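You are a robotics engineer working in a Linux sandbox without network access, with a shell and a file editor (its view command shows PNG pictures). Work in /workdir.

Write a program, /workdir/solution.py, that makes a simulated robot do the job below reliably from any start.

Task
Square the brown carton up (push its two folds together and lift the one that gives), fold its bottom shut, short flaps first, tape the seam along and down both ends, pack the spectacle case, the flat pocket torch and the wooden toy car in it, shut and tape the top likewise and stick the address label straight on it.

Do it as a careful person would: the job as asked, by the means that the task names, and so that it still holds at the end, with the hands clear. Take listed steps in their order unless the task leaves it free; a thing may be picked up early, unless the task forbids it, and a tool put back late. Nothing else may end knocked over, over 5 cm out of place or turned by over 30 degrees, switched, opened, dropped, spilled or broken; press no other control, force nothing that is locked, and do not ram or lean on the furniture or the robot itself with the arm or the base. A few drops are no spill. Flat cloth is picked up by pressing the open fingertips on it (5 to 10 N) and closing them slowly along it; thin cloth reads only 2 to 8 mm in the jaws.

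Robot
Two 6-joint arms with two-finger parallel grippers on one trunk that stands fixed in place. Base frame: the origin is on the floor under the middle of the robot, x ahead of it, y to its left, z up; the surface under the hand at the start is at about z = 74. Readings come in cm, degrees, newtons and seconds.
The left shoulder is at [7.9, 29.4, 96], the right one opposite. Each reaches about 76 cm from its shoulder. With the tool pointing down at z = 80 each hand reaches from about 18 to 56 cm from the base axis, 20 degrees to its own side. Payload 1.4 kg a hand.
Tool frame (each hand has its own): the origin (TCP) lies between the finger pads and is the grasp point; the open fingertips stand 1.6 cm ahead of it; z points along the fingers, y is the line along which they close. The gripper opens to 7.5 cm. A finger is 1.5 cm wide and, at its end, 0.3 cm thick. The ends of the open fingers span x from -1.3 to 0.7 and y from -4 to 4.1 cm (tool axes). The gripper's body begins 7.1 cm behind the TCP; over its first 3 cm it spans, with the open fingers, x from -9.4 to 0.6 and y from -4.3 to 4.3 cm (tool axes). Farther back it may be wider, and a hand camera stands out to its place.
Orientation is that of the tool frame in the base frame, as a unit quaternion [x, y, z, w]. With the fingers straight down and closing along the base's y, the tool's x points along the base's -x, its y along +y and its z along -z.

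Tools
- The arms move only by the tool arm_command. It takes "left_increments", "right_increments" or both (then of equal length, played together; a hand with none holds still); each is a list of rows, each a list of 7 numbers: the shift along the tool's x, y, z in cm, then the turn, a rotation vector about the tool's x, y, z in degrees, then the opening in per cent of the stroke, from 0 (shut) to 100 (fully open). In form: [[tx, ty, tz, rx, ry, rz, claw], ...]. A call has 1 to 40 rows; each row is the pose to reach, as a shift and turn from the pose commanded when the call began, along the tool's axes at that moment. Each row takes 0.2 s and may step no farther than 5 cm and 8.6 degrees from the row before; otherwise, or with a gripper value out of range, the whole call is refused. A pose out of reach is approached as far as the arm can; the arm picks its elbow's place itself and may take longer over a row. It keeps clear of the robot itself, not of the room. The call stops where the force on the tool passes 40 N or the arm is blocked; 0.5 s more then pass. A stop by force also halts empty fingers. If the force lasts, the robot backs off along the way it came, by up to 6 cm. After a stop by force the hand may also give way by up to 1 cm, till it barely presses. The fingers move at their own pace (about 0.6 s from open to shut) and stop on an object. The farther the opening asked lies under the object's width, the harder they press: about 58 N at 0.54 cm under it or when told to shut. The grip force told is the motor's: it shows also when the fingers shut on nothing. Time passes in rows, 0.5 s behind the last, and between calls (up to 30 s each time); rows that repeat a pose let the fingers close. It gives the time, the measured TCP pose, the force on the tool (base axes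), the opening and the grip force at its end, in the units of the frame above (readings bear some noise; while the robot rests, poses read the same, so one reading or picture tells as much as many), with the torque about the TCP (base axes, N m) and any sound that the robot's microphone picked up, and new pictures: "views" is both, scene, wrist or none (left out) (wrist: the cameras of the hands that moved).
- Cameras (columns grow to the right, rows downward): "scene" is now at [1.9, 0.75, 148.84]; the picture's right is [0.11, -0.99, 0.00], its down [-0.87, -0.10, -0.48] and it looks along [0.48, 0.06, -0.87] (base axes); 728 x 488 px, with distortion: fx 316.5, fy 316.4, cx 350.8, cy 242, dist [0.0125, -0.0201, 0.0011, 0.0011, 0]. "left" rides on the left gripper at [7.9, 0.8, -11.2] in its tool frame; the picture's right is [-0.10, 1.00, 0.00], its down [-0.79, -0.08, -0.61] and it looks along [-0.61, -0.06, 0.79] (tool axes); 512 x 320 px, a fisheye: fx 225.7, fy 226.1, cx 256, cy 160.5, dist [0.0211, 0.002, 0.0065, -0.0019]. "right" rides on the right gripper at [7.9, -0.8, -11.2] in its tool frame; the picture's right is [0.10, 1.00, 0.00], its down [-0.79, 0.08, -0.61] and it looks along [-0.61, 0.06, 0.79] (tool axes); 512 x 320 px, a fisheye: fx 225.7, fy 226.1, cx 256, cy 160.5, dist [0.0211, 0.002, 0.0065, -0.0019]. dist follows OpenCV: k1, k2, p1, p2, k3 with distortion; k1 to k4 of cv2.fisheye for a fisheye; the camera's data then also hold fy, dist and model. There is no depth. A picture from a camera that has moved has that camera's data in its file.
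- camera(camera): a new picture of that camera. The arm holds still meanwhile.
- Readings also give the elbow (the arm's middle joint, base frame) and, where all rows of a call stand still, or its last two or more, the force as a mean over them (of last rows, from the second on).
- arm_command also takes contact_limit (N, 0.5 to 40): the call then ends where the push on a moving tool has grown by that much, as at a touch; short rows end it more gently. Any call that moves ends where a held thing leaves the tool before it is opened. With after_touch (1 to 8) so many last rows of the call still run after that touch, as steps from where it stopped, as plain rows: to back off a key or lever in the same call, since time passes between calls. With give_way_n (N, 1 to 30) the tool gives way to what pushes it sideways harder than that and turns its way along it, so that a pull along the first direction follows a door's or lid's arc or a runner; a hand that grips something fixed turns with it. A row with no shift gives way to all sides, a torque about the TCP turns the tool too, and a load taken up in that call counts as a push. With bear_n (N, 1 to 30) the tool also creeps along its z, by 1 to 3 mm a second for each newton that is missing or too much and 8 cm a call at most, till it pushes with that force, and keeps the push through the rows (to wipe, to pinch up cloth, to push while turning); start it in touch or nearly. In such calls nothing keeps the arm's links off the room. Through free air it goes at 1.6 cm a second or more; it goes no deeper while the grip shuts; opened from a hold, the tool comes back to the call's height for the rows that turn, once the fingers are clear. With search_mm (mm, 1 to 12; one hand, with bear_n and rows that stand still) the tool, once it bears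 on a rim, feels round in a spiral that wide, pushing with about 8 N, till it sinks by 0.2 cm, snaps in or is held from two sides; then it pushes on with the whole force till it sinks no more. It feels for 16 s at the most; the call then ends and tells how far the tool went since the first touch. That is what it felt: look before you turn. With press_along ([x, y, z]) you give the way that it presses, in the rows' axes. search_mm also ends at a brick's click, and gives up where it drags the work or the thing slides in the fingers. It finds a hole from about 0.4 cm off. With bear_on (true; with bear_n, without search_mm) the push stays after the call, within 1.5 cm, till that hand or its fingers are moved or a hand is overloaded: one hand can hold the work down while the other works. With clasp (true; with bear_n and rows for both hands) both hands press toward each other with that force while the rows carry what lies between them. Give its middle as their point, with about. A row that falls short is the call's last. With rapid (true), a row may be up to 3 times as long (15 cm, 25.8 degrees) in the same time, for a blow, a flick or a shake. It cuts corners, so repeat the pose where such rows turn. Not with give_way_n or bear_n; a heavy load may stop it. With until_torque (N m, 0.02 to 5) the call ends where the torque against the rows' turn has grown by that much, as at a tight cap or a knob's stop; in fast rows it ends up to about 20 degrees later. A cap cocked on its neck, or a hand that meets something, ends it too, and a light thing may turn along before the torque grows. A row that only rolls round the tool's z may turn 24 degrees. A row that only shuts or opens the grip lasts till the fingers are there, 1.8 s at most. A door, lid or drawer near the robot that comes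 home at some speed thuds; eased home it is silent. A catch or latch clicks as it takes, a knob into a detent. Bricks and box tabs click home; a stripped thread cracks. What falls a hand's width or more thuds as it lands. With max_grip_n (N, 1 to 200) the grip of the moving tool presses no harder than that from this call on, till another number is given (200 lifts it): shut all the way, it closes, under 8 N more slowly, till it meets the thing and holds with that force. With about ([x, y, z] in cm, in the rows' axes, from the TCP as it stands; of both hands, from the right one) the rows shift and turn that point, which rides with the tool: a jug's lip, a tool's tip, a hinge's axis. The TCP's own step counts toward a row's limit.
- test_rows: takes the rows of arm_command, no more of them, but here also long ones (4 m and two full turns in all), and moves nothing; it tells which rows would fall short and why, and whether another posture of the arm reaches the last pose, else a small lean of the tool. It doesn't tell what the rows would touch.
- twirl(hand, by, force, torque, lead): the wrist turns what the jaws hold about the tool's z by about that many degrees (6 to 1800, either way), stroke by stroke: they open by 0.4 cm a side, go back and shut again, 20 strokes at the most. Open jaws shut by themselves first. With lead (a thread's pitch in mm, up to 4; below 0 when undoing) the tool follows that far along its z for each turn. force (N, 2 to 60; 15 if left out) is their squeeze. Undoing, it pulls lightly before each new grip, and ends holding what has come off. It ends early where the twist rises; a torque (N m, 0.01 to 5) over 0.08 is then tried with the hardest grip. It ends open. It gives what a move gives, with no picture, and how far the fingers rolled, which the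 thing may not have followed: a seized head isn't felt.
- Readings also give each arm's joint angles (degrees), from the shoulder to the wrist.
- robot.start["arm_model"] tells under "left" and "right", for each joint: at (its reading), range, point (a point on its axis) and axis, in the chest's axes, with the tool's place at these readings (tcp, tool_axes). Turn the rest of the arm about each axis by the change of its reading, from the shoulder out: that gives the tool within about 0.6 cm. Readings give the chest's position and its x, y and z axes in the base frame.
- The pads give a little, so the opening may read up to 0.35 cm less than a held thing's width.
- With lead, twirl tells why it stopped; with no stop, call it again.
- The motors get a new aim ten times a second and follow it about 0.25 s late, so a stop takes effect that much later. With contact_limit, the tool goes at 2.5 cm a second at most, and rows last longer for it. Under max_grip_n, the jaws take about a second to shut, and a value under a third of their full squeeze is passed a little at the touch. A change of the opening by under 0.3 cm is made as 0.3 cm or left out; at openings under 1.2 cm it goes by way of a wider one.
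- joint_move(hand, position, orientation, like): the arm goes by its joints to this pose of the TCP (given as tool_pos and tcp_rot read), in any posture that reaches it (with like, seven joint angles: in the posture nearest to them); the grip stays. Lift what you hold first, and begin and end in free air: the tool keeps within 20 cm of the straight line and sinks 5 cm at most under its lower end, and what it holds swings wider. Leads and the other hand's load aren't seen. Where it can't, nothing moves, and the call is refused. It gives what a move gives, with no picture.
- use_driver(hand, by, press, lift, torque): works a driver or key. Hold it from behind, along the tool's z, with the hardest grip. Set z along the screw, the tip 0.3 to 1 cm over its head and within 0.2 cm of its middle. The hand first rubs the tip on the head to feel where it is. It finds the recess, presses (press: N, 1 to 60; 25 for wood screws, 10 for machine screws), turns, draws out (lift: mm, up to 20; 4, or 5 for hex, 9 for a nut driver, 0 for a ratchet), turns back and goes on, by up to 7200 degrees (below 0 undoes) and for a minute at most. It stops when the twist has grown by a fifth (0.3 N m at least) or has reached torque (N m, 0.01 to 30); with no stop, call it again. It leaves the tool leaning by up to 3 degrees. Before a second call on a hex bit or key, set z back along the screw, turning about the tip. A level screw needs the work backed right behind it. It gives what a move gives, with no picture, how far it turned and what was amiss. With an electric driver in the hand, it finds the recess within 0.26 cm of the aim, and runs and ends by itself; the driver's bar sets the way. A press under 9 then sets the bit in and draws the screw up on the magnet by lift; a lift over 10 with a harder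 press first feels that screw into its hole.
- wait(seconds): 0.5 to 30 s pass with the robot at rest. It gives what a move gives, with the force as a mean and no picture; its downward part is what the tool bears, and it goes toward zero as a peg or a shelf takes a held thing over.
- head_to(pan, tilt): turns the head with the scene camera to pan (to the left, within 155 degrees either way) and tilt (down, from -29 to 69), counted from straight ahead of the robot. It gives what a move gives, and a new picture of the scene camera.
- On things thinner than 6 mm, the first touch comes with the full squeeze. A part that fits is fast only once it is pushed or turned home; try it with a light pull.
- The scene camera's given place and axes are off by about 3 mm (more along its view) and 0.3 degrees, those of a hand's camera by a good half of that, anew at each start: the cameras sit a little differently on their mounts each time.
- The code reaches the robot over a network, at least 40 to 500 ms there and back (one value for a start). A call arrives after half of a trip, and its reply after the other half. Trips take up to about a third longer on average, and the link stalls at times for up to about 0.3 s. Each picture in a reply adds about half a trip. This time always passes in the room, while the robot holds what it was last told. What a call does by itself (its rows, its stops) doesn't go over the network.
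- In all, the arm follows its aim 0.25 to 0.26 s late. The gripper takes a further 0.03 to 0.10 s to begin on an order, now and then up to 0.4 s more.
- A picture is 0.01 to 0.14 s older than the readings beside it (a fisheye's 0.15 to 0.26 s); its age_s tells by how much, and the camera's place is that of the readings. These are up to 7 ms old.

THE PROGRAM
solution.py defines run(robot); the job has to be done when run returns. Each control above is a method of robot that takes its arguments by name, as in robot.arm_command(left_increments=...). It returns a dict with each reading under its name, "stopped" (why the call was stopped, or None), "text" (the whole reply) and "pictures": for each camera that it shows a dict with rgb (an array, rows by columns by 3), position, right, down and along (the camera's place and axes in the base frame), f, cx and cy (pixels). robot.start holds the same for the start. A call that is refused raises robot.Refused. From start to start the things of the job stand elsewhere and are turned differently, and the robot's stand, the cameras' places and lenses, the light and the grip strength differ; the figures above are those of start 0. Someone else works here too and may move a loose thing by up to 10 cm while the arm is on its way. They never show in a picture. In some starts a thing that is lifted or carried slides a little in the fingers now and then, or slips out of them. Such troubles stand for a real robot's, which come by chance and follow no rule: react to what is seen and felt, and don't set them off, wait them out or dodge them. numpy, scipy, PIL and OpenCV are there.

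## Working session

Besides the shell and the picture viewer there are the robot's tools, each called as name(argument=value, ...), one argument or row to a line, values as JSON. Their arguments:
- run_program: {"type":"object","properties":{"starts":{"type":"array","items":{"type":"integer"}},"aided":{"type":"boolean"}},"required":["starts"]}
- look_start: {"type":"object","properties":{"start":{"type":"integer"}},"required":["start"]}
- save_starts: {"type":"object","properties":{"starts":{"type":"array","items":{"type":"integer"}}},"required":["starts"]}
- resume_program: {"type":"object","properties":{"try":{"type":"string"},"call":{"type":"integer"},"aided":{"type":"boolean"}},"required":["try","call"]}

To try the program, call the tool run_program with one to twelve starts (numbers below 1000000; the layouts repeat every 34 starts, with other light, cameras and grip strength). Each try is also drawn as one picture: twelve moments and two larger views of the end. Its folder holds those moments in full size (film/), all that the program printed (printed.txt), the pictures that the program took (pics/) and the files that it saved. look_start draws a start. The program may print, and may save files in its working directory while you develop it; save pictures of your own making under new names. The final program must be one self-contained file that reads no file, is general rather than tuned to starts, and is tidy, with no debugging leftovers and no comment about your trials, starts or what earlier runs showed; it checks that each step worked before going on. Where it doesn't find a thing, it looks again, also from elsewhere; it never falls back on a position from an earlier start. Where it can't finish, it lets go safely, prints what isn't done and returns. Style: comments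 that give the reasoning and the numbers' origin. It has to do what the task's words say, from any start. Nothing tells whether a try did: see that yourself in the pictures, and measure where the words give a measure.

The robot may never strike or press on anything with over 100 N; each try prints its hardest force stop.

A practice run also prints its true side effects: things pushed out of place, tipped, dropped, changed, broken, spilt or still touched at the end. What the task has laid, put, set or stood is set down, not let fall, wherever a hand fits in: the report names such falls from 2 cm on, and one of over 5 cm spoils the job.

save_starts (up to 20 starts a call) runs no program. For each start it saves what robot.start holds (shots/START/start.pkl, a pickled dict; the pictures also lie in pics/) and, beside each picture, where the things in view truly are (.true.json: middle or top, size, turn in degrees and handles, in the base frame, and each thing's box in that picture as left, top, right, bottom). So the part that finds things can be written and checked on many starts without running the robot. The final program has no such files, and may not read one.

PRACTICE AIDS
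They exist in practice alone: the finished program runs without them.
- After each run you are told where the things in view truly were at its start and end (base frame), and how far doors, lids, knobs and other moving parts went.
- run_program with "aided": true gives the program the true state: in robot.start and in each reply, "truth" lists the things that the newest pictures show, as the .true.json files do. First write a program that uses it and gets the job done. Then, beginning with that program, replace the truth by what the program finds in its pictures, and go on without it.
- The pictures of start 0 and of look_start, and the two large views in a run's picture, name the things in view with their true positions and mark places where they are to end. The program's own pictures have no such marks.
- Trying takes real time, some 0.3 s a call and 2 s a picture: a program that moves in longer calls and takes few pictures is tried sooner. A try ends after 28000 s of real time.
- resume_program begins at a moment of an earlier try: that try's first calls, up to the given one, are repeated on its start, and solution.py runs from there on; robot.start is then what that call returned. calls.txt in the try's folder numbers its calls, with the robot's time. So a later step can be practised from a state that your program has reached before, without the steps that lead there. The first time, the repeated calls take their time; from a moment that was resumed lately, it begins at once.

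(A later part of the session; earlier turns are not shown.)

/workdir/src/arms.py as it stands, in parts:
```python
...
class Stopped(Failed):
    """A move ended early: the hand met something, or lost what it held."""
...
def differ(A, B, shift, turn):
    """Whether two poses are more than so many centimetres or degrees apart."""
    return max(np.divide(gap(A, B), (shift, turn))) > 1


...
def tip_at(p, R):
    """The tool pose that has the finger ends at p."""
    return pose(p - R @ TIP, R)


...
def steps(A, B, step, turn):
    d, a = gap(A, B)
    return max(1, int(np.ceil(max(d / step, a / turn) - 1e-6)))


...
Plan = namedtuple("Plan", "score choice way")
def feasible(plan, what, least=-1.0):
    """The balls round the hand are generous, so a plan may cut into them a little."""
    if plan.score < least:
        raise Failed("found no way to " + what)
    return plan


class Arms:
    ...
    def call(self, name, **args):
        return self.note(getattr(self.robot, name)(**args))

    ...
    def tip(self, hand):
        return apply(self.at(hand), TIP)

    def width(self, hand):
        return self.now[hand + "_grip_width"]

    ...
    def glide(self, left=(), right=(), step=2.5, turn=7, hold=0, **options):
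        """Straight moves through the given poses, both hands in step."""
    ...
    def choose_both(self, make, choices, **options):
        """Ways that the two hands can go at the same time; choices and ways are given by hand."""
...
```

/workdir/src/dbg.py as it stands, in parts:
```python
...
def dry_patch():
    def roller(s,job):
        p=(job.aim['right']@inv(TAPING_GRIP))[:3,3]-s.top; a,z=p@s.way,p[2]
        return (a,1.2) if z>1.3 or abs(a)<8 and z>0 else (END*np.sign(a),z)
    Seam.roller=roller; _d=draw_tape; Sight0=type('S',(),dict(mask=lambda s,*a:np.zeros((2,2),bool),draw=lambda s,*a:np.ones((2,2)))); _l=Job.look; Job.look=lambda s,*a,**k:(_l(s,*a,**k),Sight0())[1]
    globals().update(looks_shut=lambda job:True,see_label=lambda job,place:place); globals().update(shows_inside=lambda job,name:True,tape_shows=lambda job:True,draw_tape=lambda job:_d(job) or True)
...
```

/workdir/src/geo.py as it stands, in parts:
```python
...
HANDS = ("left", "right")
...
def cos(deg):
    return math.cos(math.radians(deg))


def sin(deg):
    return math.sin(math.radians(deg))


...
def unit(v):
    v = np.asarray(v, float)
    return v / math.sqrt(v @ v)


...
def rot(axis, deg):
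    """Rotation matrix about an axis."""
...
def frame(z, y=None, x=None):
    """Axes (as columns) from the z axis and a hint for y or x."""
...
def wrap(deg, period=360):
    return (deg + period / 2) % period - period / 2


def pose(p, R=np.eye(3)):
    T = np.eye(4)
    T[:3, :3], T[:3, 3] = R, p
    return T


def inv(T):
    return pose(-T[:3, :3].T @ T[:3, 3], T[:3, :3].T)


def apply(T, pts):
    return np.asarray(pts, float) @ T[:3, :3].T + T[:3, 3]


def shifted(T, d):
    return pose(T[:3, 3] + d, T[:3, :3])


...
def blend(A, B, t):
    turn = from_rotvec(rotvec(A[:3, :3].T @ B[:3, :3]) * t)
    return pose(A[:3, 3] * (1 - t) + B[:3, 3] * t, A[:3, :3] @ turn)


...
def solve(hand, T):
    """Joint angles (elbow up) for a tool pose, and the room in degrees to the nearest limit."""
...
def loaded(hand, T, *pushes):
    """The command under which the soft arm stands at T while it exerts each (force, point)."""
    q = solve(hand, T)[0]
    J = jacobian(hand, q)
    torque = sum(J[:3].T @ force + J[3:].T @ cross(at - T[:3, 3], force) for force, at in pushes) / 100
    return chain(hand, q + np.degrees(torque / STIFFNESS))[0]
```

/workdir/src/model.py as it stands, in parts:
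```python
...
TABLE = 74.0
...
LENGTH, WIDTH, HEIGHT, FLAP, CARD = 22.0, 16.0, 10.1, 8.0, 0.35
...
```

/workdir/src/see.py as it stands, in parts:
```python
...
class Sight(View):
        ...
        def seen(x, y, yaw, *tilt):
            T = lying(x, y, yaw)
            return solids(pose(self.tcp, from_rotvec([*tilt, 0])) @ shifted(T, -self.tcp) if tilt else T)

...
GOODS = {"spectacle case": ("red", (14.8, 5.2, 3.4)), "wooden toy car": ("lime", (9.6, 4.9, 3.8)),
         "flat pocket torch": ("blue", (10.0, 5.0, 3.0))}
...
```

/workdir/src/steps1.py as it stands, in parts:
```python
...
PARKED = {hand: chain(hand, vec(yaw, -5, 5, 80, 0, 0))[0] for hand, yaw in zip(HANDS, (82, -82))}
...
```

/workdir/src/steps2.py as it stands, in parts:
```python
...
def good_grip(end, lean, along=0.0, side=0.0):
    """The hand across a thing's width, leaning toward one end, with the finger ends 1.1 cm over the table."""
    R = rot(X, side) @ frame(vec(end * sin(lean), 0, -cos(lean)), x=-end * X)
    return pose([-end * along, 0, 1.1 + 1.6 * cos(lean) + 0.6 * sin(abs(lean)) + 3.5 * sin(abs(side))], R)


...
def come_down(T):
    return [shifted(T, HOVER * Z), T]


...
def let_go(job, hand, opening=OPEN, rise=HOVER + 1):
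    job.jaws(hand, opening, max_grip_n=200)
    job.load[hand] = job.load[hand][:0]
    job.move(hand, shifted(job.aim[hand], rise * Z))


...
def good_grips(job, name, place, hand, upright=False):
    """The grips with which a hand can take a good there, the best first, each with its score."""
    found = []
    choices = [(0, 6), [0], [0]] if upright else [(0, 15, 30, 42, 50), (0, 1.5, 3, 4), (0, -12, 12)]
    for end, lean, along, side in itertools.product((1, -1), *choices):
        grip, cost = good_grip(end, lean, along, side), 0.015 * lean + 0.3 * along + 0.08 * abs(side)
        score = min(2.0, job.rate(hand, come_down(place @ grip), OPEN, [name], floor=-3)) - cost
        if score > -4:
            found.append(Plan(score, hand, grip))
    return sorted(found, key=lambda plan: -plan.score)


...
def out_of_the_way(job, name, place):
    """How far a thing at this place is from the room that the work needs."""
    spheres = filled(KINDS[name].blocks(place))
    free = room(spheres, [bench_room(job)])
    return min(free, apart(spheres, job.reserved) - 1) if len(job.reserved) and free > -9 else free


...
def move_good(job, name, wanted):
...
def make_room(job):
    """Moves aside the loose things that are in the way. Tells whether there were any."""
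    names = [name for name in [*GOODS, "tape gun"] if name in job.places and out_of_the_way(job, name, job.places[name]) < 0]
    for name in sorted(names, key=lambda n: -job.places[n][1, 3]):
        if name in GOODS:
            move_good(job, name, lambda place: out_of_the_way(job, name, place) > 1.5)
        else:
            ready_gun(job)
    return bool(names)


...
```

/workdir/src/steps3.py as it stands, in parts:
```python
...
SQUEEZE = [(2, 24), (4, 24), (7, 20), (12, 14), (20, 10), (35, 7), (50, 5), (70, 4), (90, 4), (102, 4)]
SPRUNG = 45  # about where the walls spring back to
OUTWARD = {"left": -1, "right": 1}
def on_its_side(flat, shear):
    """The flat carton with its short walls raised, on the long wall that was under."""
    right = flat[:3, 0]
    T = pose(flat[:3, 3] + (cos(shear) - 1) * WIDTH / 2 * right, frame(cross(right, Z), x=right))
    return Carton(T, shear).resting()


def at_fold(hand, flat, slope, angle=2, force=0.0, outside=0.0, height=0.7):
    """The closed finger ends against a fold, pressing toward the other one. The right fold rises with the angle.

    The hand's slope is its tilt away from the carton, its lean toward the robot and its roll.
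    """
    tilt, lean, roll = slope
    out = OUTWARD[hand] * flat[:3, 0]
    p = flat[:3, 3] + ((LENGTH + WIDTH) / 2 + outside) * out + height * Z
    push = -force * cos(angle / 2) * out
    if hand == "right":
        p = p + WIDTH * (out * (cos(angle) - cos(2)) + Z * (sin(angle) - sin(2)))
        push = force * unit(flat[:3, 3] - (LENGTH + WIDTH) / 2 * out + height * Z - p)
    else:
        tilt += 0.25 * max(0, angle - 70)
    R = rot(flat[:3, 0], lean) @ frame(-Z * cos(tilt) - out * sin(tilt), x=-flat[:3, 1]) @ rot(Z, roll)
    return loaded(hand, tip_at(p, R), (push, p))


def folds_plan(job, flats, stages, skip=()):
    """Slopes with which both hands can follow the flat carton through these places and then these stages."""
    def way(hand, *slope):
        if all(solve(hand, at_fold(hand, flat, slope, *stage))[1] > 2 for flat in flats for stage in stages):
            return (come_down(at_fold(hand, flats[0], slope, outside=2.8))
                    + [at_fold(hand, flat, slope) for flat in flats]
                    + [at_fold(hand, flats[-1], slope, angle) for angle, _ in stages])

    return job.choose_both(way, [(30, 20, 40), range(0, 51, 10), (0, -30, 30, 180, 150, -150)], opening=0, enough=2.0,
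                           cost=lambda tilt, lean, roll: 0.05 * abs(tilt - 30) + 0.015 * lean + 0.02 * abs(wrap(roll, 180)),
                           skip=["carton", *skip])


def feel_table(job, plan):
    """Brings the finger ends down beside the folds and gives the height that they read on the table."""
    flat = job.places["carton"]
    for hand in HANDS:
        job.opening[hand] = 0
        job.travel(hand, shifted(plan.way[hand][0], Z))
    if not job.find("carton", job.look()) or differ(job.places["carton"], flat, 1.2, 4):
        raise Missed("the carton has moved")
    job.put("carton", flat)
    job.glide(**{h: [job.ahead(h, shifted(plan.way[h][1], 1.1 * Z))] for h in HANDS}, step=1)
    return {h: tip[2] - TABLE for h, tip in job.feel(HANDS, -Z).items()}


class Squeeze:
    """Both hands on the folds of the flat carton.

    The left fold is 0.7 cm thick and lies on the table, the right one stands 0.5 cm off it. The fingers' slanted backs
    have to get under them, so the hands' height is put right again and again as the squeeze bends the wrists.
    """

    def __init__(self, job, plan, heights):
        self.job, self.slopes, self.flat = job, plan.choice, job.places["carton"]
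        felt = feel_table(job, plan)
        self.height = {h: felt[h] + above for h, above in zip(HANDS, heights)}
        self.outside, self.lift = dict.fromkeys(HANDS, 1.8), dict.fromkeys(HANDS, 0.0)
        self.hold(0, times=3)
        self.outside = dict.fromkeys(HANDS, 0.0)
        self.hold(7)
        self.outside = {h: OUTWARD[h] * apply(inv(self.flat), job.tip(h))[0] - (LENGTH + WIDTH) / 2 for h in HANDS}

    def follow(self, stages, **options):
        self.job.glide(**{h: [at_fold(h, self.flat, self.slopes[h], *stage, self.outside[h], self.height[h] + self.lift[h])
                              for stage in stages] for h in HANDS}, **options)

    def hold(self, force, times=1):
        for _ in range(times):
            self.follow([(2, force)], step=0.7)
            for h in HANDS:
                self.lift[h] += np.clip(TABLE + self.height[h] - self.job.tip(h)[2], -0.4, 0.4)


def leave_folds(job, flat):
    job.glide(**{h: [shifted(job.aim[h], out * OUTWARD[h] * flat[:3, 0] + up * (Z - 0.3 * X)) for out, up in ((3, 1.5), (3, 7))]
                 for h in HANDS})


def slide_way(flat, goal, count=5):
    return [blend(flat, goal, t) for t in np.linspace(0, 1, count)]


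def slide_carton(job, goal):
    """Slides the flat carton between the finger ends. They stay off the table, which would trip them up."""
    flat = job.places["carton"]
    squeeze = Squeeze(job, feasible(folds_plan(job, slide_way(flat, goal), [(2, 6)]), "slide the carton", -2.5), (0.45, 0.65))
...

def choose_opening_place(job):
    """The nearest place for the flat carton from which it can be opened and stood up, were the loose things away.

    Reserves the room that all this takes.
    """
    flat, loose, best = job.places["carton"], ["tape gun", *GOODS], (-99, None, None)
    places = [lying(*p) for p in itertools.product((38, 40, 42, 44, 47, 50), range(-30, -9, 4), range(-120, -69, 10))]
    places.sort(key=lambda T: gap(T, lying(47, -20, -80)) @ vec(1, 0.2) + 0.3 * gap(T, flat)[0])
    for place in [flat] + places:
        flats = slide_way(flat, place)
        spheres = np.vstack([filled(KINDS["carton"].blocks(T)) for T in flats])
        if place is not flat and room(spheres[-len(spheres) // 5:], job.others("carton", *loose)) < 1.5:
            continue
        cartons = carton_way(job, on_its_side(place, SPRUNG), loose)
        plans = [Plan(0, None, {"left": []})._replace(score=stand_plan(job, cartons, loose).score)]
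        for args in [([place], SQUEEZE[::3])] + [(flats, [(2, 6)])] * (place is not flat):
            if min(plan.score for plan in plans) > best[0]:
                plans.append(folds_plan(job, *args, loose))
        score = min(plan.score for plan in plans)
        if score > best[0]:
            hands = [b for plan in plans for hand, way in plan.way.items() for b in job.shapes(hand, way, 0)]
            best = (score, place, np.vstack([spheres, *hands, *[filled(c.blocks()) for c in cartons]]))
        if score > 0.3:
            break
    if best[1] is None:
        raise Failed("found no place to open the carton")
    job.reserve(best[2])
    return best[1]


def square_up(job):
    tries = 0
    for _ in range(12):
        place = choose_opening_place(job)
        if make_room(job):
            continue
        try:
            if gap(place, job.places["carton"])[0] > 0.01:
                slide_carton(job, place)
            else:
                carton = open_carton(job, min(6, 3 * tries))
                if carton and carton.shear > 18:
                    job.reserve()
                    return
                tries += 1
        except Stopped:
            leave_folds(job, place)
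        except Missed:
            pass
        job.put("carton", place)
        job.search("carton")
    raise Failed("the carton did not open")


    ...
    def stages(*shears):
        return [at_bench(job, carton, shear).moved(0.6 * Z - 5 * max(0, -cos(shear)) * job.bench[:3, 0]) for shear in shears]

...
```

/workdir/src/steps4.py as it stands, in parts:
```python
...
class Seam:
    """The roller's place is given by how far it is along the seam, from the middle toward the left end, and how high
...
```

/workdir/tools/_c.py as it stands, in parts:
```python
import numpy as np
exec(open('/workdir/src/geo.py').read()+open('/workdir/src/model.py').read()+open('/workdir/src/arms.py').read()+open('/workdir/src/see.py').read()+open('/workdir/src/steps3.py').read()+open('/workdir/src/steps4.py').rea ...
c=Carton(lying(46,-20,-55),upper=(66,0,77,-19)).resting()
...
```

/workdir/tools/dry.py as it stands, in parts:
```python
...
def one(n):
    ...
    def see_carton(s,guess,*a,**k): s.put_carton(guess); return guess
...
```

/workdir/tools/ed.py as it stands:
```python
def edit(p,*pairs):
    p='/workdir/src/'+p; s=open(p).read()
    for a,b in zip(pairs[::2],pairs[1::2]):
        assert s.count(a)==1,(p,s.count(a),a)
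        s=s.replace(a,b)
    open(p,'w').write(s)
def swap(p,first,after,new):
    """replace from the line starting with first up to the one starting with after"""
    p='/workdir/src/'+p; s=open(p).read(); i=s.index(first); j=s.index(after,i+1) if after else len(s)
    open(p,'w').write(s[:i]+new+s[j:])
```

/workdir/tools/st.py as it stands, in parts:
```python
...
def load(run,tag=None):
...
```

```bash
cd /workdir && cat > /tmp/p1.py <<'EOF'
exec(open('/workdir/tools/ed.py').read())
f='/workdir/src/steps3.py'
swap(f,'def at_fold(','def feel_table(','''def at_fold(hand, flat, slope, angle=2, force=0.0, outside=0.0, height=0.7):
    """The closed finger ends against a fold, pressing toward the other one. The right fold rises with the angle.

    The hand's slope is its tilt away from the carton, its lean toward the robot, its roll, and how much nearer to the
    robot than the fold's middle it is.
    """
    tilt, lean, roll, nearer = slope
    out = OUTWARD[hand] * flat[:3, 0]
    middle = flat[:3, 3] - nearer * flat[:3, 1] + height * Z
    p = middle + ((LENGTH + WIDTH) / 2 + outside) * out
    push = -force * cos(angle / 2) * out
    if hand == "right":
        p = p + WIDTH * (out * (cos(angle) - cos(2)) + Z * (sin(angle) - sin(2)))
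        push = force * unit(middle - (LENGTH + WIDTH) / 2 * out - p)
    else:
        tilt += 0.25 * max(0, angle - 70)
    R = rot(flat[:3, 0], lean) @ frame(-Z * cos(tilt) - out * sin(tilt), x=-flat[:3, 1]) @ rot(Z, roll)
    return loaded(hand, tip_at(p, R), (push, p))


def folds_plan(job, flats, stages, skip=()):
    """Slopes with which both hands can follow the flat carton through these places and then these stages.

    To slide it, the hands may stand more upright, and they may be at the flaps' edges too.
    """
    def way(hand, *slope):
        if all(solve(hand, at_fold(hand, flat, slope, *stage))[1] > 2 for flat in flats for stage in stages):
            return (come_down(at_fold(hand, flats[0], slope, outside=2.8))
                    + [at_fold(hand, flat, slope) for flat in flats]
                    + [at_fold(hand, flats[-1], slope, angle) for angle, _ in stages])

    def cost(tilt, lean, roll, nearer):
        return 0.05 * abs(tilt - tilts[0]) + 0.015 * lean + 0.02 * abs(wrap(roll, 180)) + 0.3 * nearer / places[-1]

    tilts, places = ((15, 25, 35), (0, 5, 10)) if len(flats) > 1 else ((30, 20, 40), (0, 3))
    best = Plan(-99.0, None, None)
    for nearer in places:
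        if best.score < 0.8:
            plan = job.choose_both(way, [tilts, range(0, 51, 10), (0, -30, 30, 180, 150, -150), [nearer]], opening=0, enough=2.0,
                                   cost=cost, skip=["carton", *skip])
            best = max(best, plan, key=lambda entry: entry.score)
    return best


''')
swap(f,'class Squeeze:','def choose_opening_place(','''class Squeeze:
    """Both hands on the folds of the flat carton.

    The left fold is 0.7 cm thick and lies on the table, the right one stands 0.5 cm off it. The fingers' slanted backs
    have to get under them, so the hands' height is put right again and again as the squeeze bends the wrists.
    """

    def __init__(self, job, plan, heights):
        self.job, self.slopes, self.flat = job, plan.choice, job.places["carton"]
        felt = feel_table(job, plan)
        self.height = {h: felt[h] + above for h, above in zip(HANDS, heights)}
        self.outside, self.lift = dict.fromkeys(HANDS, 2.2), dict.fromkeys(HANDS, 0.0)
        self.level(0)
        self.level(0)
        # The command for a push lies higher than the fold, so the hands must touch before they push.
        for outside in np.arange(0.4, -2.5, -0.45):
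            self.outside = dict.fromkeys(HANDS, outside)
            self.follow([(2, 0)], step=0.7)
            if self.span() > 2 * outside + 1.1:
                self.outside = {h: self.beyond(h) for h in HANDS}
                return
        raise Stopped("the fingers do not meet the folds")

    def beyond(self, hand):
        return OUTWARD[hand] * apply(inv(self.flat), self.job.tip(hand))[0] - (LENGTH + WIDTH) / 2

    def span(self):
        return sum(map(self.beyond, HANDS))

    def follow(self, stages, **options):
        self.job.glide(**{h: [at_fold(h, self.flat, self.slopes[h], *stage, self.outside[h], self.height[h] + self.lift[h])
                              for stage in stages] for h in HANDS}, **options)

    def level(self, force):
        self.follow([(2, force)], step=0.7)
        for h in HANDS:
            self.lift[h] += np.clip(TABLE + self.height[h] - self.job.tip(h)[2], -0.4, 0.4)

    def hold(self, force):
        self.level(force)
        if self.span() < sum(self.outside.values()) - 1 - force / 15:
            raise Stopped("a finger has slid over its fold")


def leave_folds(job, flat):
    job.glide(**{h: [shifted(job.aim[h], out * OUTWARD[h] * flat[:3, 0] + up * (Z - 0.3 * X)) for out, up in ((3, 1.5), (3, 7))]
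                 for h in HANDS if differ(job.aim[h], PARKED[h], 15, 180)})


def slide_way(flat, goal, count=5):
    return [blend(flat, goal, t) for t in np.linspace(0, 1, count)]


def slide_carton(job, goal):
    """Slides the flat carton between the finger ends. They stay off the table, which would trip them up."""
    flat = job.places["carton"]
    squeeze = Squeeze(job, feasible(folds_plan(job, slide_way(flat, goal), [(2, 6)]), "slide the carton", -2.5), (0.35, 0.5))
    for squeeze.flat in slide_way(flat, goal, 1 + steps(flat, goal, 2.5, 5)):
        squeeze.hold(5)
    squeeze.level(0)
    leave_folds(job, goal)


def open_carton(job, more):
    """Squeezes the two folds together and lifts the right one on its arc. Gives the carton as it is then seen."""
    flat = job.places["carton"]
    squeeze = Squeeze(job, feasible(folds_plan(job, [flat], SQUEEZE[::3]), "reach the carton's folds", -2.5), (0.25, 0.5))
    for force in (7, 13, 19, 24):
        squeeze.hold(force)
    squeeze.follow([(angle, force + more * (force > 15)) for angle, force in SQUEEZE], step=1)
    job.call("wait", seconds=8)
    squeeze.follow([(90, 3), (70, 2), (55, 1), (SPRUNG, 0)], step=1.5)
    leave_folds(job, flat)
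    shift = (squeeze.outside["right"] - squeeze.outside["left"]) / 2
    return job.see_carton(on_its_side(flat @ pose(shift * X), SPRUNG), shear=SPRUNG - 2)


''')
f='/workdir/src/steps2.py'
edit(f,'1.1 + 1.6 * cos(lean) + 0.6 * sin(abs(lean)) + 3.5 * sin(abs(side))','1.1 + 1.6 * cos(lean) + 0.6 * sin(abs(lean)) + 2 * sin(abs(side))',
'''            except Stopped:
                holding = [hand for hand in HANDS if len(job.load[hand])]
                if not left or any(job.width(hand) > 1 for hand in holding):
                    raise
                for hand in holding:
                    let_go(job, hand, rise=2)
''','''            except Stopped as stop:
                holding = [hand for hand in HANDS if len(job.load[hand])]
                if not left or holding and "left the tool" not in str(stop):
                    raise
                for hand in holding:
                    let_go(job, hand, rise=2)
''',
'(0, 1.5, 3, 4), (0, -12, 12)]','np.linspace(0, GOODS[name][1][0] / 2 - 2, 3), (0, -12, 12)]',
'''            move_good(job, name, lambda place: out_of_the_way(job, name, place) > 1.5)
''','''            move_good(job, name, lambda place: out_of_the_way(job, name, place) > 2.5)
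''')
EOF
./py /tmp/p1.py && cat tools/dry.py && ./build e43 && (time ./py tools/dry.py 0 1 2 3 7 8 9 14 25 2>&1 | cut -c1-200 | tail -80)
```

```text
Traceback (most recent call last):
  File "/tmp/p1.py", line 3, in <module>
    swap(f,'def at_fold(','def feel_table(','''def at_fold(hand, flat, slope, angle=2, force=0.0, outside=0.0, height=0.7):
    ~~~~^^^^^^^^^^^^^^^^^^^^^^^^^^^^^^^^^^^^^^^^^^^^^^^^^^^^^^^^^^^^^^^^^^^^^^^^^^^^^^^^^^^^^^^^^^^^^^^^^^^^^^^^^^^^^^^^^^^
  File "<string>", line 9, in swap
FileNotFoundError: [Errno 2] No such file or directory: '/workdir/src//workdir/src/steps3.py'
```

```bash
cd /workdir && cat tools/ed.py; sed -i "s#/workdir/src/steps#steps#" /tmp/p1.py; ./py /tmp/p1.py && cat tools/dry.py && ./build e43 && (time ./py tools/dry.py 0 1 2 3 7 8 9 14 25 2>&1 | cut -c1-200 | tail -80)
```

```text
def edit(p,*pairs):
    p='/workdir/src/'+p; s=open(p).read()
    for a,b in zip(pairs[::2],pairs[1::2]):
        assert s.count(a)==1,(p,s.count(a),a)
        s=s.replace(a,b)
    open(p,'w').write(s)
def swap(p,first,after,new):
    """replace from the line starting with first up to the one starting with after"""
    p='/workdir/src/'+p; s=open(p).read(); i=s.index(first); j=s.index(after,i+1) if after else len(s)
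    open(p,'w').write(s[:i]+new+s[j:])
# offline run of solution.py with a perfect robot and perception: ./py tools/dry.py [-v] layouts...
import sys,pickle,glob,os,copy,time,io,contextlib,numpy as np
from scipy.spatial.transform import Rotation as Rot
F=pickle.load(open('/workdir/view/found.pkl','rb')); src=open('/workdir/solution.py').read()
st0=pickle.load(open(glob.glob('/workdir/runs/040_start0/log.pkl')[0],'rb'))[0]
NAMES={'carton':'brown carton','tape gun':'blue tape gun','leaflet':'carton leaflet','label':'address label'}
def one(n):
    g={}; exec(src,g); g['DRY']=True; g['VERBOSE']='-vv' in sys.argv
    class R:
        class Refused(Exception): pass
        def __init__(s): s.s={k:v for k,v in st0.items() if k not in('pictures','truth')}; s.s['text']=''; s.s['stopped']=None; s.start=dict(s.s); s.calls=0
        def arm_command(s,**k):
            job=g['JOB'][0]; s.calls+=1
            for h in('left','right'):
                rows=k.get(h+'_increments')
                if rows:
                    r=rows[-1]; T=job.aim[h]@g['pose'](r[:3],g['from_rotvec'](r[3:6])); m=len(rows); last=np.eye(4)
                    for row in rows:
                        M=g['pose'](row[:3],g['from_rotvec'](row[3:6])); d,a=g['gap'](last,M); last=M; assert d<=5 and a<=8.6,(d,a)
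                    s.s[h+'_tool_pos']=list(T[:3,3]); s.s[h+'_tcp_rot']=list(Rot.from_matrix(T[:3,:3]).as_quat())
                    f=sys._getframe(); w=.3
                    while f:
                        if f.f_code.co_name=='take': w=sum(f.f_locals['widths'])/2
                        f=f.f_back
                    s.s[h+'_grip_width']=r[6]*.075 if r[6] else (s.s[h+'_grip_width'] if len(job.load[h]) else w)
            s.s['t']+=m*.2+.8; return dict(s.s)
        def __getattr__(s,n): return lambda **k:dict(s.s)
    J=g['Job']; slid=[]; _sl=g['slide_carton']
    g['slide_carton']=lambda job,goal:(_sl(job,goal),slid.append(goal))
    def look(s,*a,**k): s.outline=F[n]['outline']; s.robot.calls+=1
    def find(s,name,sight):
        if name not in s.places: s.put(name,slid[-1] if name=='carton' and slid else F[n][NAMES.get(name,name)])
        return True
    def see_carton(s,guess,*a,**k): s.put_carton(guess); return guess
    J.look,J.find,J.see_carton=look,find,see_carton
    if 'dry_patch' in g: g['dry_patch']()
    r=R(); out=io.StringIO(); t=time.time()
    with contextlib.redirect_stdout(out): g['run'](r)
    lines=out.getvalue().split('\n')
    if not any(a.startswith('-v') for a in sys.argv):
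        lim=float(os.environ.get('LIM',0.3))
        lines=[l for l in lines if l.startswith(('FAILED','  !!')) or l.startswith('  plan') and float(l.split()[1])<lim]
    b=g['JOB'][0].bench
    return f"{n}: t{r.s['t']:.0f} calls {r.calls} cpu {time.time()-t:.0f} bench {b[0,3]:.0f} {b[1,3]:.0f} {g['bearing'](b[:3,0]):.0f} moves {out.getvalue().count('== moved')}"+''.join(f" slid {T[0,3]:.0f} {T[1,3]:.0f} {g['bearing'](T[:3,0]):.0f}" for T in slid)+''.join('\n   '+l.strip()[:170] for l in lines if l.strip())
os.chdir('/tmp')
ns=[int(a) for a in sys.argv[1:] if a[0]!='-'] or range(34)
from multiprocessing import Pool
import re,collections
agg=collections.OrderedDict(); heads=[]
with Pool(2) as p:
    for n,o in zip(ns,p.imap(one,ns)):
        if any(a.startswith('-v') for a in sys.argv): print(o,flush=True); continue
        L=o.split('\n'); heads.append(re.sub(r' calls \d+| bench| t\d+','',L[0]))
        for l in L[1:]:
            l=l.strip()
            if l.startswith('plan'): w=l.split(); key=' '.join(w[2:]).split(' (')[0]+' '+' '.join(re.findall(r'[lr] [a-zA-Z0-9/ =-]+@\d+',l.split(')')[-1])); key=re.sub(r'=-?\d+','',key); v=w[1]
            elif l.startswith('!!'): w=l.split(); key='margin '+w[3]+' '+w[-1]; v=w[4]
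            else: key=l.split(" ['")[0][:90]+' '+l.split(" ['")[-1][-50:]; v=''
            agg.setdefault(key,[]).append(f'{n}:{v}' if v else str(n))
if '-h' in sys.argv: print(' | '.join(heads))
for k,v in agg.items(): print(k,'=>',' '.join(v[:8]),f'(+{len(v)-8})' if len(v)>8 else '')
FAILED Failed('the carton did not open') square_up:1519'] => 0 1 2 3 7 8 9 14 (+1)
move the flat pocket torch  => 8:0.0 
slide the carton l own@1 r reach@0 => 25:-0.0 
real	3m39.902s
user	5m18.333s
sys	0m0.176s
```

```bash
cd /workdir && ./py - <<'EOF'
exec(open('/workdir/tools/ed.py').read())
edit('dbg.py',"    Seam.roller=roller;","    Squeeze.span=lambda s:max(0,sum(s.outside.values())); Seam.roller=roller;")
EOF
./build e43 && (time ./py tools/dry.py -h 0 1 2 7 9 14 2>&1 | cut -c1-300 | tail -40)
```

```text
0: cpu 6 46 -23 -57 moves 0 slid 50 -18 -90 | 1: cpu 1 46 -23 -57 moves 1 | 2: cpu 23 46 -23 -57 moves 2 slid 50 -30 -90 | 7: cpu 6 46 -23 -57 moves 2 slid 50 -22 -90 | 9: cpu 46 41 -25 -60 moves 2 slid 40 -18 -120 | 14: cpu 1 47 -23 -56 moves 1
stand the carton up l own@0 => 9:0.1 
real	0m58.406s
user	1m23.634s
sys	0m0.171s
```

run_program(
  starts=[0,1,2,7,9,8],
  aided=true,
)

```text
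start 0: the program ran to its end; ended at 476 s after 292 calls; force stops 0; side effects: none; picture: runs/070_start0/film.png
truly, at the start (base frame, cm): brown carton middle [37.0, -12.0, 74.2], turned -90.0 degrees; spectacle case middle [32.8, 26.2, 75.7], turned -44.0 degrees; brown carton inside top [32.5, -12.0, 82.3], turned -90.0 degrees; flat pocket torch middle [51.1, 25.9, 75.5], turned 157.0 degrees; wooden toy car middle [27.4, 6.9, 75.9], turned -165.0 degrees; address label middle [56.5, 13.0, 81.5], turned -90.0 degrees; brown carton left bottom flap middle [28.3, -9.0, 74.8], turned to 0.0 degrees (shut 90.0, open 0.0); brown carton front bottom flap middle [27.9, -12.0, 74.2], turned to 0.0 degrees (shut 90.0, open 0.0); brown carton left wall middle [37.0, -9.0, 74.8], turned to 2.0 degrees (shut 90.0, open 0.0); brown carton back bottom flap middle [27.9, -28.0, 75.1], turned to 0.0 degrees (shut 90.0, open 0.0); label feeder middle [59.1, 13.0, 77.7], turned -90.0 degrees; brown carton left top flap middle [45.7, -9.0, 74.8], turned to 0.0 degrees (shut 90.0, open 0.0); brown carton back wall middle [37.0, -28.0, 75.1], turned to 178.0 degrees (shut 90.0, open 0.0); brown carton front top flap middle [46.1, -12.0, 74.2], turned to 0.0 degrees (shut 90.0, open 0.0); brown carton back top flap middle [46.1, -28.0, 75.1], turned to 0.0 degrees (shut 90.0, open 0.0)
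truly, at the end (base frame, cm): brown carton middle [50.2, -6.1, 74.2], turned -91.0 degrees; spectacle case middle [34.1, 27.2, 75.7], turned -4.0 degrees; flat pocket torch middle [51.1, 25.9, 75.5], turned 157.0 degrees; wooden toy car middle [25.2, 18.6, 75.9], turned -125.0 degrees; blue tape gun middle [40.4, -56.6, 76.9], turned 10.0 degrees
truly, parts that move: brown carton left bottom flap turns from 90 (shut) to 0 (open) degrees: 0 at the start, 0 to 0.4 on the way, 0.3 at the end; brown carton front bottom flap turns from 90 (shut) to 0 (open) degrees: 0 at the start, 0 to 0 on the way, 0 at the end; brown carton left wall turns from 90 (shut) to 0 (open) degrees: 2 at the start, 2 to 2.1 on the way, 2 at the end; brown carton back bottom flap turns from 90 (shut) to 0 (open) degrees: 0 at the start, 0 to 0.9 on the way, 0.2 at the end; brown carton left top flap turns from 90 (shut) to 0 (open) degrees: 0 at the start, 0 to 0.4 on the way, 0.2 at the end; brown carton back wall turns from 90 (shut) to 0 (open) degrees: 178 at the start, 178 to 178 on the way, 178 at the end; brown carton front top flap turns from 90 (shut) to 0 (open) degrees: 0 at the start, -0.1 to 0.1 on the way, 0 at the end; brown carton back top flap turns from 90 (shut) to 0 (open) degrees: 0 at the start, 0 to 0.8 on the way, 0.3 at the end

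start 1: the program ran to its end; ended at 272 s after 142 calls; force stops 0; side effects: lost carton back bottom is still touched; picture: runs/070_start1/film.png
truly, at the start (base frame, cm): brown carton middle [49.8, -10.0, 74.2], turned -83.0 degrees; spectacle case middle [57.0, 23.7, 75.7], turned -165.0 degrees; brown carton inside top [45.4, -10.5, 82.3], turned -83.0 degrees; flat pocket torch middle [46.6, 11.4, 75.5], turned -27.0 degrees; wooden toy car middle [31.8, 3.1, 75.9], turned -92.0 degrees; address label middle [66.5, 7.7, 81.5], turned -64.0 degrees; brown carton front bottom flap middle [40.7, -11.1, 74.2], turned to 0.0 degrees (shut 90.0, open 0.0); brown carton back bottom flap middle [42.6, -26.9, 75.1], turned to 0.0 degrees (shut 90.0, open 0.0); brown carton left bottom flap middle [40.8, -8.0, 74.8], turned to 0.0 degrees (shut 90.0, open 0.0); brown carton back wall middle [51.7, -25.9, 75.1], turned to 178.0 degrees (shut 90.0, open 0.0); brown carton left wall middle [49.4, -7.0, 74.8], turned to 2.0 degrees (shut 90.0, open 0.0); brown carton front top flap middle [58.9, -8.9, 74.2], turned to 0.0 degrees (shut 90.0, open 0.0); brown carton left top flap middle [58.1, -6.0, 74.8], turned to 0.0 degrees (shut 90.0, open 0.0); brown carton back top flap middle [60.7, -24.8, 75.1], turned to 0.0 degrees (shut 90.0, open 0.0); label feeder middle [68.9, 8.9, 77.7], turned -64.0 degrees; blue tape gun middle [45.8, -54.8, 76.9], turned 24.0 degrees
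truly, at the end (base frame, cm): brown carton middle [39.9, -15.4, 87.7], turned -40.0 degrees; spectacle case middle [62.7, 19.9, 75.7], turned -171.0 degrees; brown carton inside top [45.1, -9.6, 92.7], turned -40.0 degrees; flat pocket torch middle [42.9, 20.8, 75.5], turned -121.0 degrees; wooden toy car middle [31.7, 3.0, 75.9], turned -94.0 degrees; brown carton back bottom flap middle [55.9, -18.1, 96.8], turned to -1.6 degrees (shut 90.0, open 0.0); brown carton back wall middle [55.9, -17.3, 87.7], turned to 147.7 degrees (shut 90.0, open 0.0); brown carton front bottom flap middle [39.8, -16.2, 96.8], turned to 1.0 degrees (shut 90.0, open 0.0); brown carton left bottom flap middle [39.4, -9.9, 96.9], turned to -0.2 degrees (shut 90.0, open 0.0); brown carton left wall middle [39.5, -9.1, 88.2], turned to 32.3 degrees (shut 90.0, open 0.0); brown carton back top flap middle [56.1, -16.5, 78.6], turned to -0.2 degrees (shut 90.0, open 0.0); brown carton right top flap middle [56.4, -22.8, 78.4], turned to 0.9 degrees (shut 90.0, open 0.0); brown carton front top flap middle [40.0, -14.6, 78.6], turned to 0.4 degrees (shut 90.0, open 0.0); brown carton left top flap middle [39.6, -8.2, 79.5], turned to -1.0 degrees (shut 90.0, open 0.0); carton leaflet middle [78.1, -22.7, 87.3], turned -89.0 degrees; label feeder middle [68.9, 8.9, 77.7], turned -64.0 degrees
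truly, parts that move: brown carton front bottom flap turns from 90 (shut) to 0 (open) degrees: 0 at the start, 0 to 2.4 on the way, 1 at the end; brown carton back bottom flap turns from 90 (shut) to 0 (open) degrees: 0 at the start, -4.7 to 0.1 on the way, -1.6 at the end; brown carton left bottom flap turns from 90 (shut) to 0 (open) degrees: 0 at the start, -0.3 to 0.3 on the way, -0.2 at the end; brown carton back wall turns from 90 (shut) to 0 (open) degrees: 178 at the start, 128.8 to 178 on the way, 147.7 at the end; brown carton left wall turns from 90 (shut) to 0 (open) degrees: 2 at the start, 2 to 51.2 on the way, 32.3 at the end; brown carton front top flap turns from 90 (shut) to 0 (open) degrees: 0 at the start, -1.3 to 1.1 on the way, 0.4 at the end; brown carton left top flap turns from 90 (shut) to 0 (open) degrees: 0 at the start, -5.4 to 5.1 on the way, -1 at the end; brown carton back top flap turns from 90 (shut) to 0 (open) degrees: 0 at the start, -1.1 to 0 on the way, -0.2 at the end

start 2: the program ran to its end; ended at 630 s after 341 calls; force stops 2, the hardest at 40 N; side effects: none; picture: runs/070_start2/film.png
truly, at the start (base frame, cm): spectacle case middle [51.0, 19.5, 75.7], turned 174.0 degrees; brown carton inside top [49.5, -17.8, 82.3], turned -90.0 degrees; flat pocket torch middle [39.0, 1.5, 75.5], turned 166.0 degrees; wooden toy car middle [28.2, 8.7, 75.9], turned -93.0 degrees; address label middle [52.3, 5.1, 81.5], turned -94.0 degrees; brown carton front bottom flap middle [44.9, -17.8, 74.2], turned to 0.0 degrees (shut 90.0, open 0.0); brown carton left bottom flap middle [45.3, -14.7, 74.8], turned to 0.0 degrees (shut 90.0, open 0.0); brown carton back bottom flap middle [44.8, -33.7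, 75.1], turned to 0.0 degrees (shut 90.0, open 0.0); brown carton left wall middle [54.0, -14.8, 74.8], turned to 2.0 degrees (shut 90.0, open 0.0); brown carton back wall middle [53.9, -33.8, 75.1], turned to 178.0 degrees (shut 90.0, open 0.0); brown carton left top flap middle [62.8, -14.8, 74.8], turned to 0.0 degrees (shut 90.0, open 0.0); brown carton front top flap middle [63.1, -17.8, 74.2], turned to 0.0 degrees (shut 90.0, open 0.0); label feeder middle [54.9, 5.0, 77.7], turned -94.0 degrees; brown carton back top flap middle [63.1, -33.8, 75.1], turned to 0.0 degrees (shut 90.0, open 0.0); blue tape gun middle [41.7, -52.6, 76.9], turned 12.0 degrees
truly, at the end (base frame, cm): brown carton middle [50.3, -21.0, 74.2], turned -93.0 degrees; spectacle case middle [51.0, 19.5, 75.7], turned 174.0 degrees; brown carton inside top [45.9, -20.7, 82.3], turned -93.0 degrees; flat pocket torch middle [39.0, 6.6, 75.5], turned -154.0 degrees; wooden toy car middle [28.2, 8.7, 75.9], turned -93.0 degrees; address label middle [52.4, 5.2, 81.5], turned -94.0 degrees; blue tape gun middle [34.7, -70.1, 76.9], turned -2.0 degrees; brown carton right bottom flap middle [40.7, -39.5, 74.5], turned to 0.0 degrees (shut 90.0, open 0.0)
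truly, parts that move: brown carton front bottom flap turns from 90 (shut) to 0 (open) degrees: 0 at the start, 0 to 0 on the way, 0 at the end; brown carton left bottom flap turns from 90 (shut) to 0 (open) degrees: 0 at the start, 0 to 0.4 on the way, 0.3 at the end; brown carton back bottom flap turns from 90 (shut) to 0 (open) degrees: 0 at the start, 0 to 0.4 on the way, 0.4 at the end; brown carton left wall turns from 90 (shut) to 0 (open) degrees: 2 at the start, 2 to 2.1 on the way, 2 at the end; brown carton back wall turns from 90 (shut) to 0 (open) degrees: 178 at the start, 178 to 178 on the way, 178 at the end; brown carton left top flap turns from 90 (shut) to 0 (open) degrees: 0 at the start, 0 to 0.4 on the way, 0.3 at the end; brown carton front top flap turns from 90 (shut) to 0 (open) degrees: 0 at the start, 0 to 0.2 on the way, 0 at the end; brown carton back top flap turns from 90 (shut) to 0 (open) degrees: 0 at the start, 0 to 0.4 on the way, 0.4 at the end

start 7: the program ran to its end; ended at 734 s after 344 calls; force stops 2, the hardest at 50 N; side effects: none; picture: runs/070_start7/film.png
truly, at the start (base frame, cm): brown carton middle [46.8, -14.3, 74.2], turned -60.0 degrees; spectacle case middle [51.3, 24.5, 75.7], turned -100.0 degrees; brown carton inside top [43.0, -16.5, 82.3], turned -60.0 degrees; flat pocket torch middle [49.4, 6.7, 75.5], turned 129.0 degrees; wooden toy car middle [40.0, 25.6, 75.9], turned 18.0 degrees; address label middle [68.4, 10.2, 81.5], turned -63.0 degrees; brown carton left bottom flap middle [37.8, -16.1, 74.8], turned to 0.0 degrees (shut 90.0, open 0.0); brown carton front bottom flap middle [38.9, -18.9, 74.2], turned to 0.0 degrees (shut 90.0, open 0.0); brown carton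 left wall middle [45.3, -11.7, 74.8], turned to 2.0 degrees (shut 90.0, open 0.0); brown carton back bottom flap middle [46.9, -32.7, 75.1], turned to 0.0 degrees (shut 90.0, open 0.0); brown carton left top flap middle [52.9, -7.3, 74.8], turned to 0.0 degrees (shut 90.0, open 0.0); brown carton front top flap middle [54.7, -9.7, 74.2], turned to 0.0 degrees (shut 90.0, open 0.0); brown carton back wall middle [54.8, -28.1, 75.1], turned to 178.0 degrees (shut 90.0, open 0.0); brown carton back top flap middle [62.7, -23.6, 75.1], turned to 0.0 degrees (shut 90.0, open 0.0)
truly, at the end (base frame, cm): brown carton middle [38.7, -28.3, 87.1], turned -56.0 degrees; spectacle case middle [51.3, 24.5, 75.7], turned -100.0 degrees; brown carton inside top [45.5, -23.8, 91.6], turned -56.0 degrees; flat pocket torch middle [43.0, 35.5, 75.5], turned 27.0 degrees; wooden toy car middle [40.0, 25.6, 75.9], turned 18.0 degrees; address label middle [68.4, 10.2, 81.5], turned -63.0 degrees; brown carton front bottom flap middle [38.6, -28.3, 96.3], turned to -0.8 degrees (shut 90.0, open 0.0); brown carton right bottom flap middle [52.0, -33.7, 95.9], turned to -0.0 degrees (shut 90.0, open 0.0); brown carton right wall middle [52.0, -33.7, 87.1], turned to 85.3 degrees (shut 90.0, open 0.0); brown carton back bottom flap middle [53.0, -20.3, 96.3], turned to -0.4 degrees (shut 90.0, open 0.0); brown carton left bottom flap middle [39.6, -14.9, 95.9], turned to -1.4 degrees (shut 90.0, open 0.0); brown carton back wall middle [53.0, -20.4, 87.1], turned to 94.7 degrees (shut 90.0, open 0.0); brown carton left wall middle [39.7, -15.0, 87.1], turned to 85.3 degrees (shut 90.0, open 0.0); brown carton right top flap middle [52.0, -33.6, 78.4], turned to 1.1 degrees (shut 90.0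, open 0.0); brown carton front top flap middle [38.8, -28.2, 78.0], turned to 1.2 degrees (shut 90.0, open 0.0); brown carton back top flap middle [53.0, -20.4, 78.0], turned to 0.7 degrees (shut 90.0, open 0.0)
truly, parts that move: brown carton left bottom flap turns from 90 (shut) to 0 (open) degrees: 0 at the start, -5.4 to 0 on the way, -1.4 at the end; brown carton front bottom flap turns from 90 (shut) to 0 (open) degrees: 0 at the start, -3.4 to 1.3 on the way, -0.8 at the end; brown carton left wall turns from 90 (shut) to 0 (open) degrees: 2 at the start, 2 to 127.1 on the way, 85.3 at the end; brown carton back bottom flap turns from 90 (shut) to 0 (open) degrees: 0 at the start, -9.4 to 1.3 on the way, -0.4 at the end; brown carton left top flap turns from 90 (shut) to 0 (open) degrees: 0 at the start, -1.5 to 0 on the way, -1.3 at the end; brown carton front top flap turns from 90 (shut) to 0 (open) degrees: 0 at the start, 0 to 1.4 on the way, 1.2 at the end; brown carton back wall turns from 90 (shut) to 0 (open) degrees: 178 at the start, 52.9 to 178 on the way, 94.7 at the end; brown carton back top flap turns from 90 (shut) to 0 (open) degrees: 0 at the start, -0.5 to 0.7 on the way, 0.7 at the end

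start 9: the program ran to its end; ended at 296 s after 128 calls; force stops 0; side effects: none; picture: runs/070_start9/film.png
truly, at the start (base frame, cm): brown carton middle [34.7, -10.1, 74.2], turned -88.0 degrees; spectacle case middle [27.8, 28.4, 75.7], turned 161.0 degrees; brown carton inside top [30.3, -10.3, 82.3], turned -88.0 degrees; flat pocket torch middle [48.2, 21.3, 75.5], turned 55.0 degrees; wooden toy car middle [35.1, 13.2, 75.9], turned -26.0 degrees; address label middle [59.4, 11.4, 81.5], turned -82.0 degrees; brown carton left bottom flap middle [25.9, -7.4, 74.8], turned to 0.0 degrees (shut 90.0, open 0.0); brown carton front bottom flap middle [25.6, -10.4, 74.2], turned to 0.0 degrees (shut 90.0, open 0.0); brown carton left wall middle [34.6, -7.1, 74.8], turned to 2.0 degrees (shut 90.0, open 0.0); brown carton left top flap middle [43.4, -6.8, 74.8], turned to 0.0 degrees (shut 90.0, open 0.0); brown carton back bottom flap middle [26.2, -26.4, 75.1], turned to 0.0 degrees (shut 90.0, open 0.0); brown carton front top flap middle [43.9, -9.8, 74.2], turned to 0.0 degrees (shut 90.0, open 0.0); brown carton back wall middle [35.3, -26.1, 75.1], turned to 178.0 degrees (shut 90.0, open 0.0); label feeder middle [62.0, 11.8, 77.7], turned -82.0 degrees; brown carton back top flap middle [44.4, -25.8, 75.1], turned to 0.0 degrees (shut 90.0, open 0.0)
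truly, at the end (base frame, cm): brown carton middle [42.4, -11.4, 74.2], turned -128.0 degrees; spectacle case middle [27.8, 28.4, 75.7], turned 161.0 degrees; brown carton inside top [38.9, -8.7, 82.3], turned -128.0 degrees; flat pocket torch middle [48.2, 21.3, 75.5], turned 55.0 degrees; wooden toy car middle [28.0, 16.2, 75.9], turned -151.0 degrees; address label middle [59.4, 11.4, 81.5], turned -82.0 degrees; brown carton left bottom flap middle [38.6, -2.1, 79.7], turned to 1.3 degrees (shut 90.0, open 0.0); brown carton back bottom flap middle [27.9, -15.3, 85.1], turned to 0.0 degrees (shut 90.0, open 0.0); brown carton front bottom flap middle [35.2, -5.8, 74.2], turned to 0.2 degrees (shut 90.0, open 0.0); brown carton left wall middle [45.6, -7.4, 79.8], turned to 41.3 degrees (shut 90.0, open 0.0); brown carton back wall middle [35.1, -20.9, 85.1], turned to 138.7 degrees (shut 90.0, open 0.0); brown carton left top flap middle [52.5, -12.8, 79.8], turned to 0.0 degrees (shut 90.0, open 0.0); brown carton back top flap middle [42.3, -26.5, 85.1], turned to 0.0 degrees (shut 90.0, open 0.0); brown carton front top flap middle [49.7, -17.0, 74.2], turned to 0.4 degrees (shut 90.0, open 0.0); label feeder middle [62.0, 11.8, 77.7], turned -82.0 degrees; carton leaflet middle [70.1, -21.1, 87.3], turned -97.0 degrees
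truly, parts that move: brown carton left bottom flap turns from 90 (shut) to 0 (open) degrees: 0 at the start, 0 to 1.3 on the way, 1.3 at the end; brown carton front bottom flap turns from 90 (shut) to 0 (open) degrees: 0 at the start, 0 to 0.2 on the way, 0.2 at the end; brown carton left wall turns from 90 (shut) to 0 (open) degrees: 2 at the start, 2 to 100.9 on the way, 41.3 at the end; brown carton left top flap turns from 90 (shut) to 0 (open) degrees: 0 at the start, 0 to 0 on the way, 0 at the end; brown carton back bottom flap turns from 90 (shut) to 0 (open) degrees: 0 at the start, 0 to 0 on the way, 0 at the end; brown carton front top flap turns from 90 (shut) to 0 (open) degrees: 0 at the start, 0 to 0.4 on the way, 0.4 at the end; brown carton back wall turns from 90 (shut) to 0 (open) degrees: 178 at the start, 79.1 to 178 on the way, 138.7 at the end; brown carton back top flap turns from 90 (shut) to 0 (open) degrees: 0 at the start, 0 to 0 on the way, 0 at the end

start 8: the program ran to its end; ended at 546 s after 282 calls; force stops 1, the hardest at 41 N; side effects: none; picture: runs/070_start8/film.png
truly, at the start (base frame, cm): brown carton middle [52.0, -17.0, 74.2], turned -90.0 degrees; spectacle case middle [45.7, 24.6, 75.7], turned 23.0 degrees; brown carton inside top [47.5, -17.0, 82.3], turned -90.0 degrees; flat pocket torch middle [55.4, -1.6, 75.5], turned -163.0 degrees; wooden toy car middle [50.3, 13.2, 75.9], turned -11.0 degrees; address label middle [71.5, 8.0, 81.5], turned -90.0 degrees; brown carton left bottom flap middle [43.3, -14.0, 74.8], turned to 0.0 degrees (shut 90.0, open 0.0); brown carton front bottom flap middle [42.9, -17.0, 74.2], turned to 0.0 degrees (shut 90.0, open 0.0); brown carton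 back bottom flap middle [42.9, -33.0, 75.1], turned to 0.0 degrees (shut 90.0, open 0.0); brown carton left wall middle [52.0, -14.0, 74.8], turned to 2.0 degrees (shut 90.0, open 0.0); brown carton back wall middle [52.0, -33.0, 75.1], turned to 178.0 degrees (shut 90.0, open 0.0); brown carton left top flap middle [60.7, -14.0, 74.8], turned to 0.0 degrees (shut 90.0, open 0.0); brown carton front top flap middle [61.1, -17.0, 74.2], turned to 0.0 degrees (shut 90.0, open 0.0); brown carton back top flap middle [61.1, -33.0, 75.1], turned to 0.0 degrees (shut 90.0, open 0.0)
truly, at the end (base frame, cm): brown carton middle [53.6, -7.3, 74.2], turned -87.0 degrees; spectacle case middle [45.7, 24.6, 75.7], turned 23.0 degrees; brown carton inside top [49.2, -7.6, 82.3], turned -87.0 degrees; flat pocket torch middle [39.1, 5.2, 75.5], turned -143.0 degrees; wooden toy car middle [50.3, 13.2, 75.9], turned -11.0 degrees; address label middle [71.5, 8.0, 81.5], turned -90.0 degrees
truly, parts that move: brown carton left bottom flap turns from 90 (shut) to 0 (open) degrees: 0 at the start, 0 to 0.5 on the way, 0.4 at the end; brown carton front bottom flap turns from 90 (shut) to 0 (open) degrees: 0 at the start, -0.4 to 1 on the way, 0.7 at the end; brown carton back bottom flap turns from 90 (shut) to 0 (open) degrees: 0 at the start, 0 to 0.6 on the way, 0.6 at the end; brown carton left wall turns from 90 (shut) to 0 (open) degrees: 2 at the start, 2 to 61.1 on the way, 35.7 at the end; brown carton back wall turns from 90 (shut) to 0 (open) degrees: 178 at the start, 118.9 to 178 on the way, 144.3 at the end; brown carton left top flap turns from 90 (shut) to 0 (open) degrees: 0 at the start, 0 to 0.5 on the way, 0.3 at the end; brown carton front top flap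 turns from 90 (shut) to 0 (open) degrees: 0 at the start, -0.4 to 1.1 on the way, 1.1 at the end; brown carton back top flap turns from 90 (shut) to 0 (open) degrees: 0 at the start, 0 to 0.6 on the way, 0.6 at the end
```

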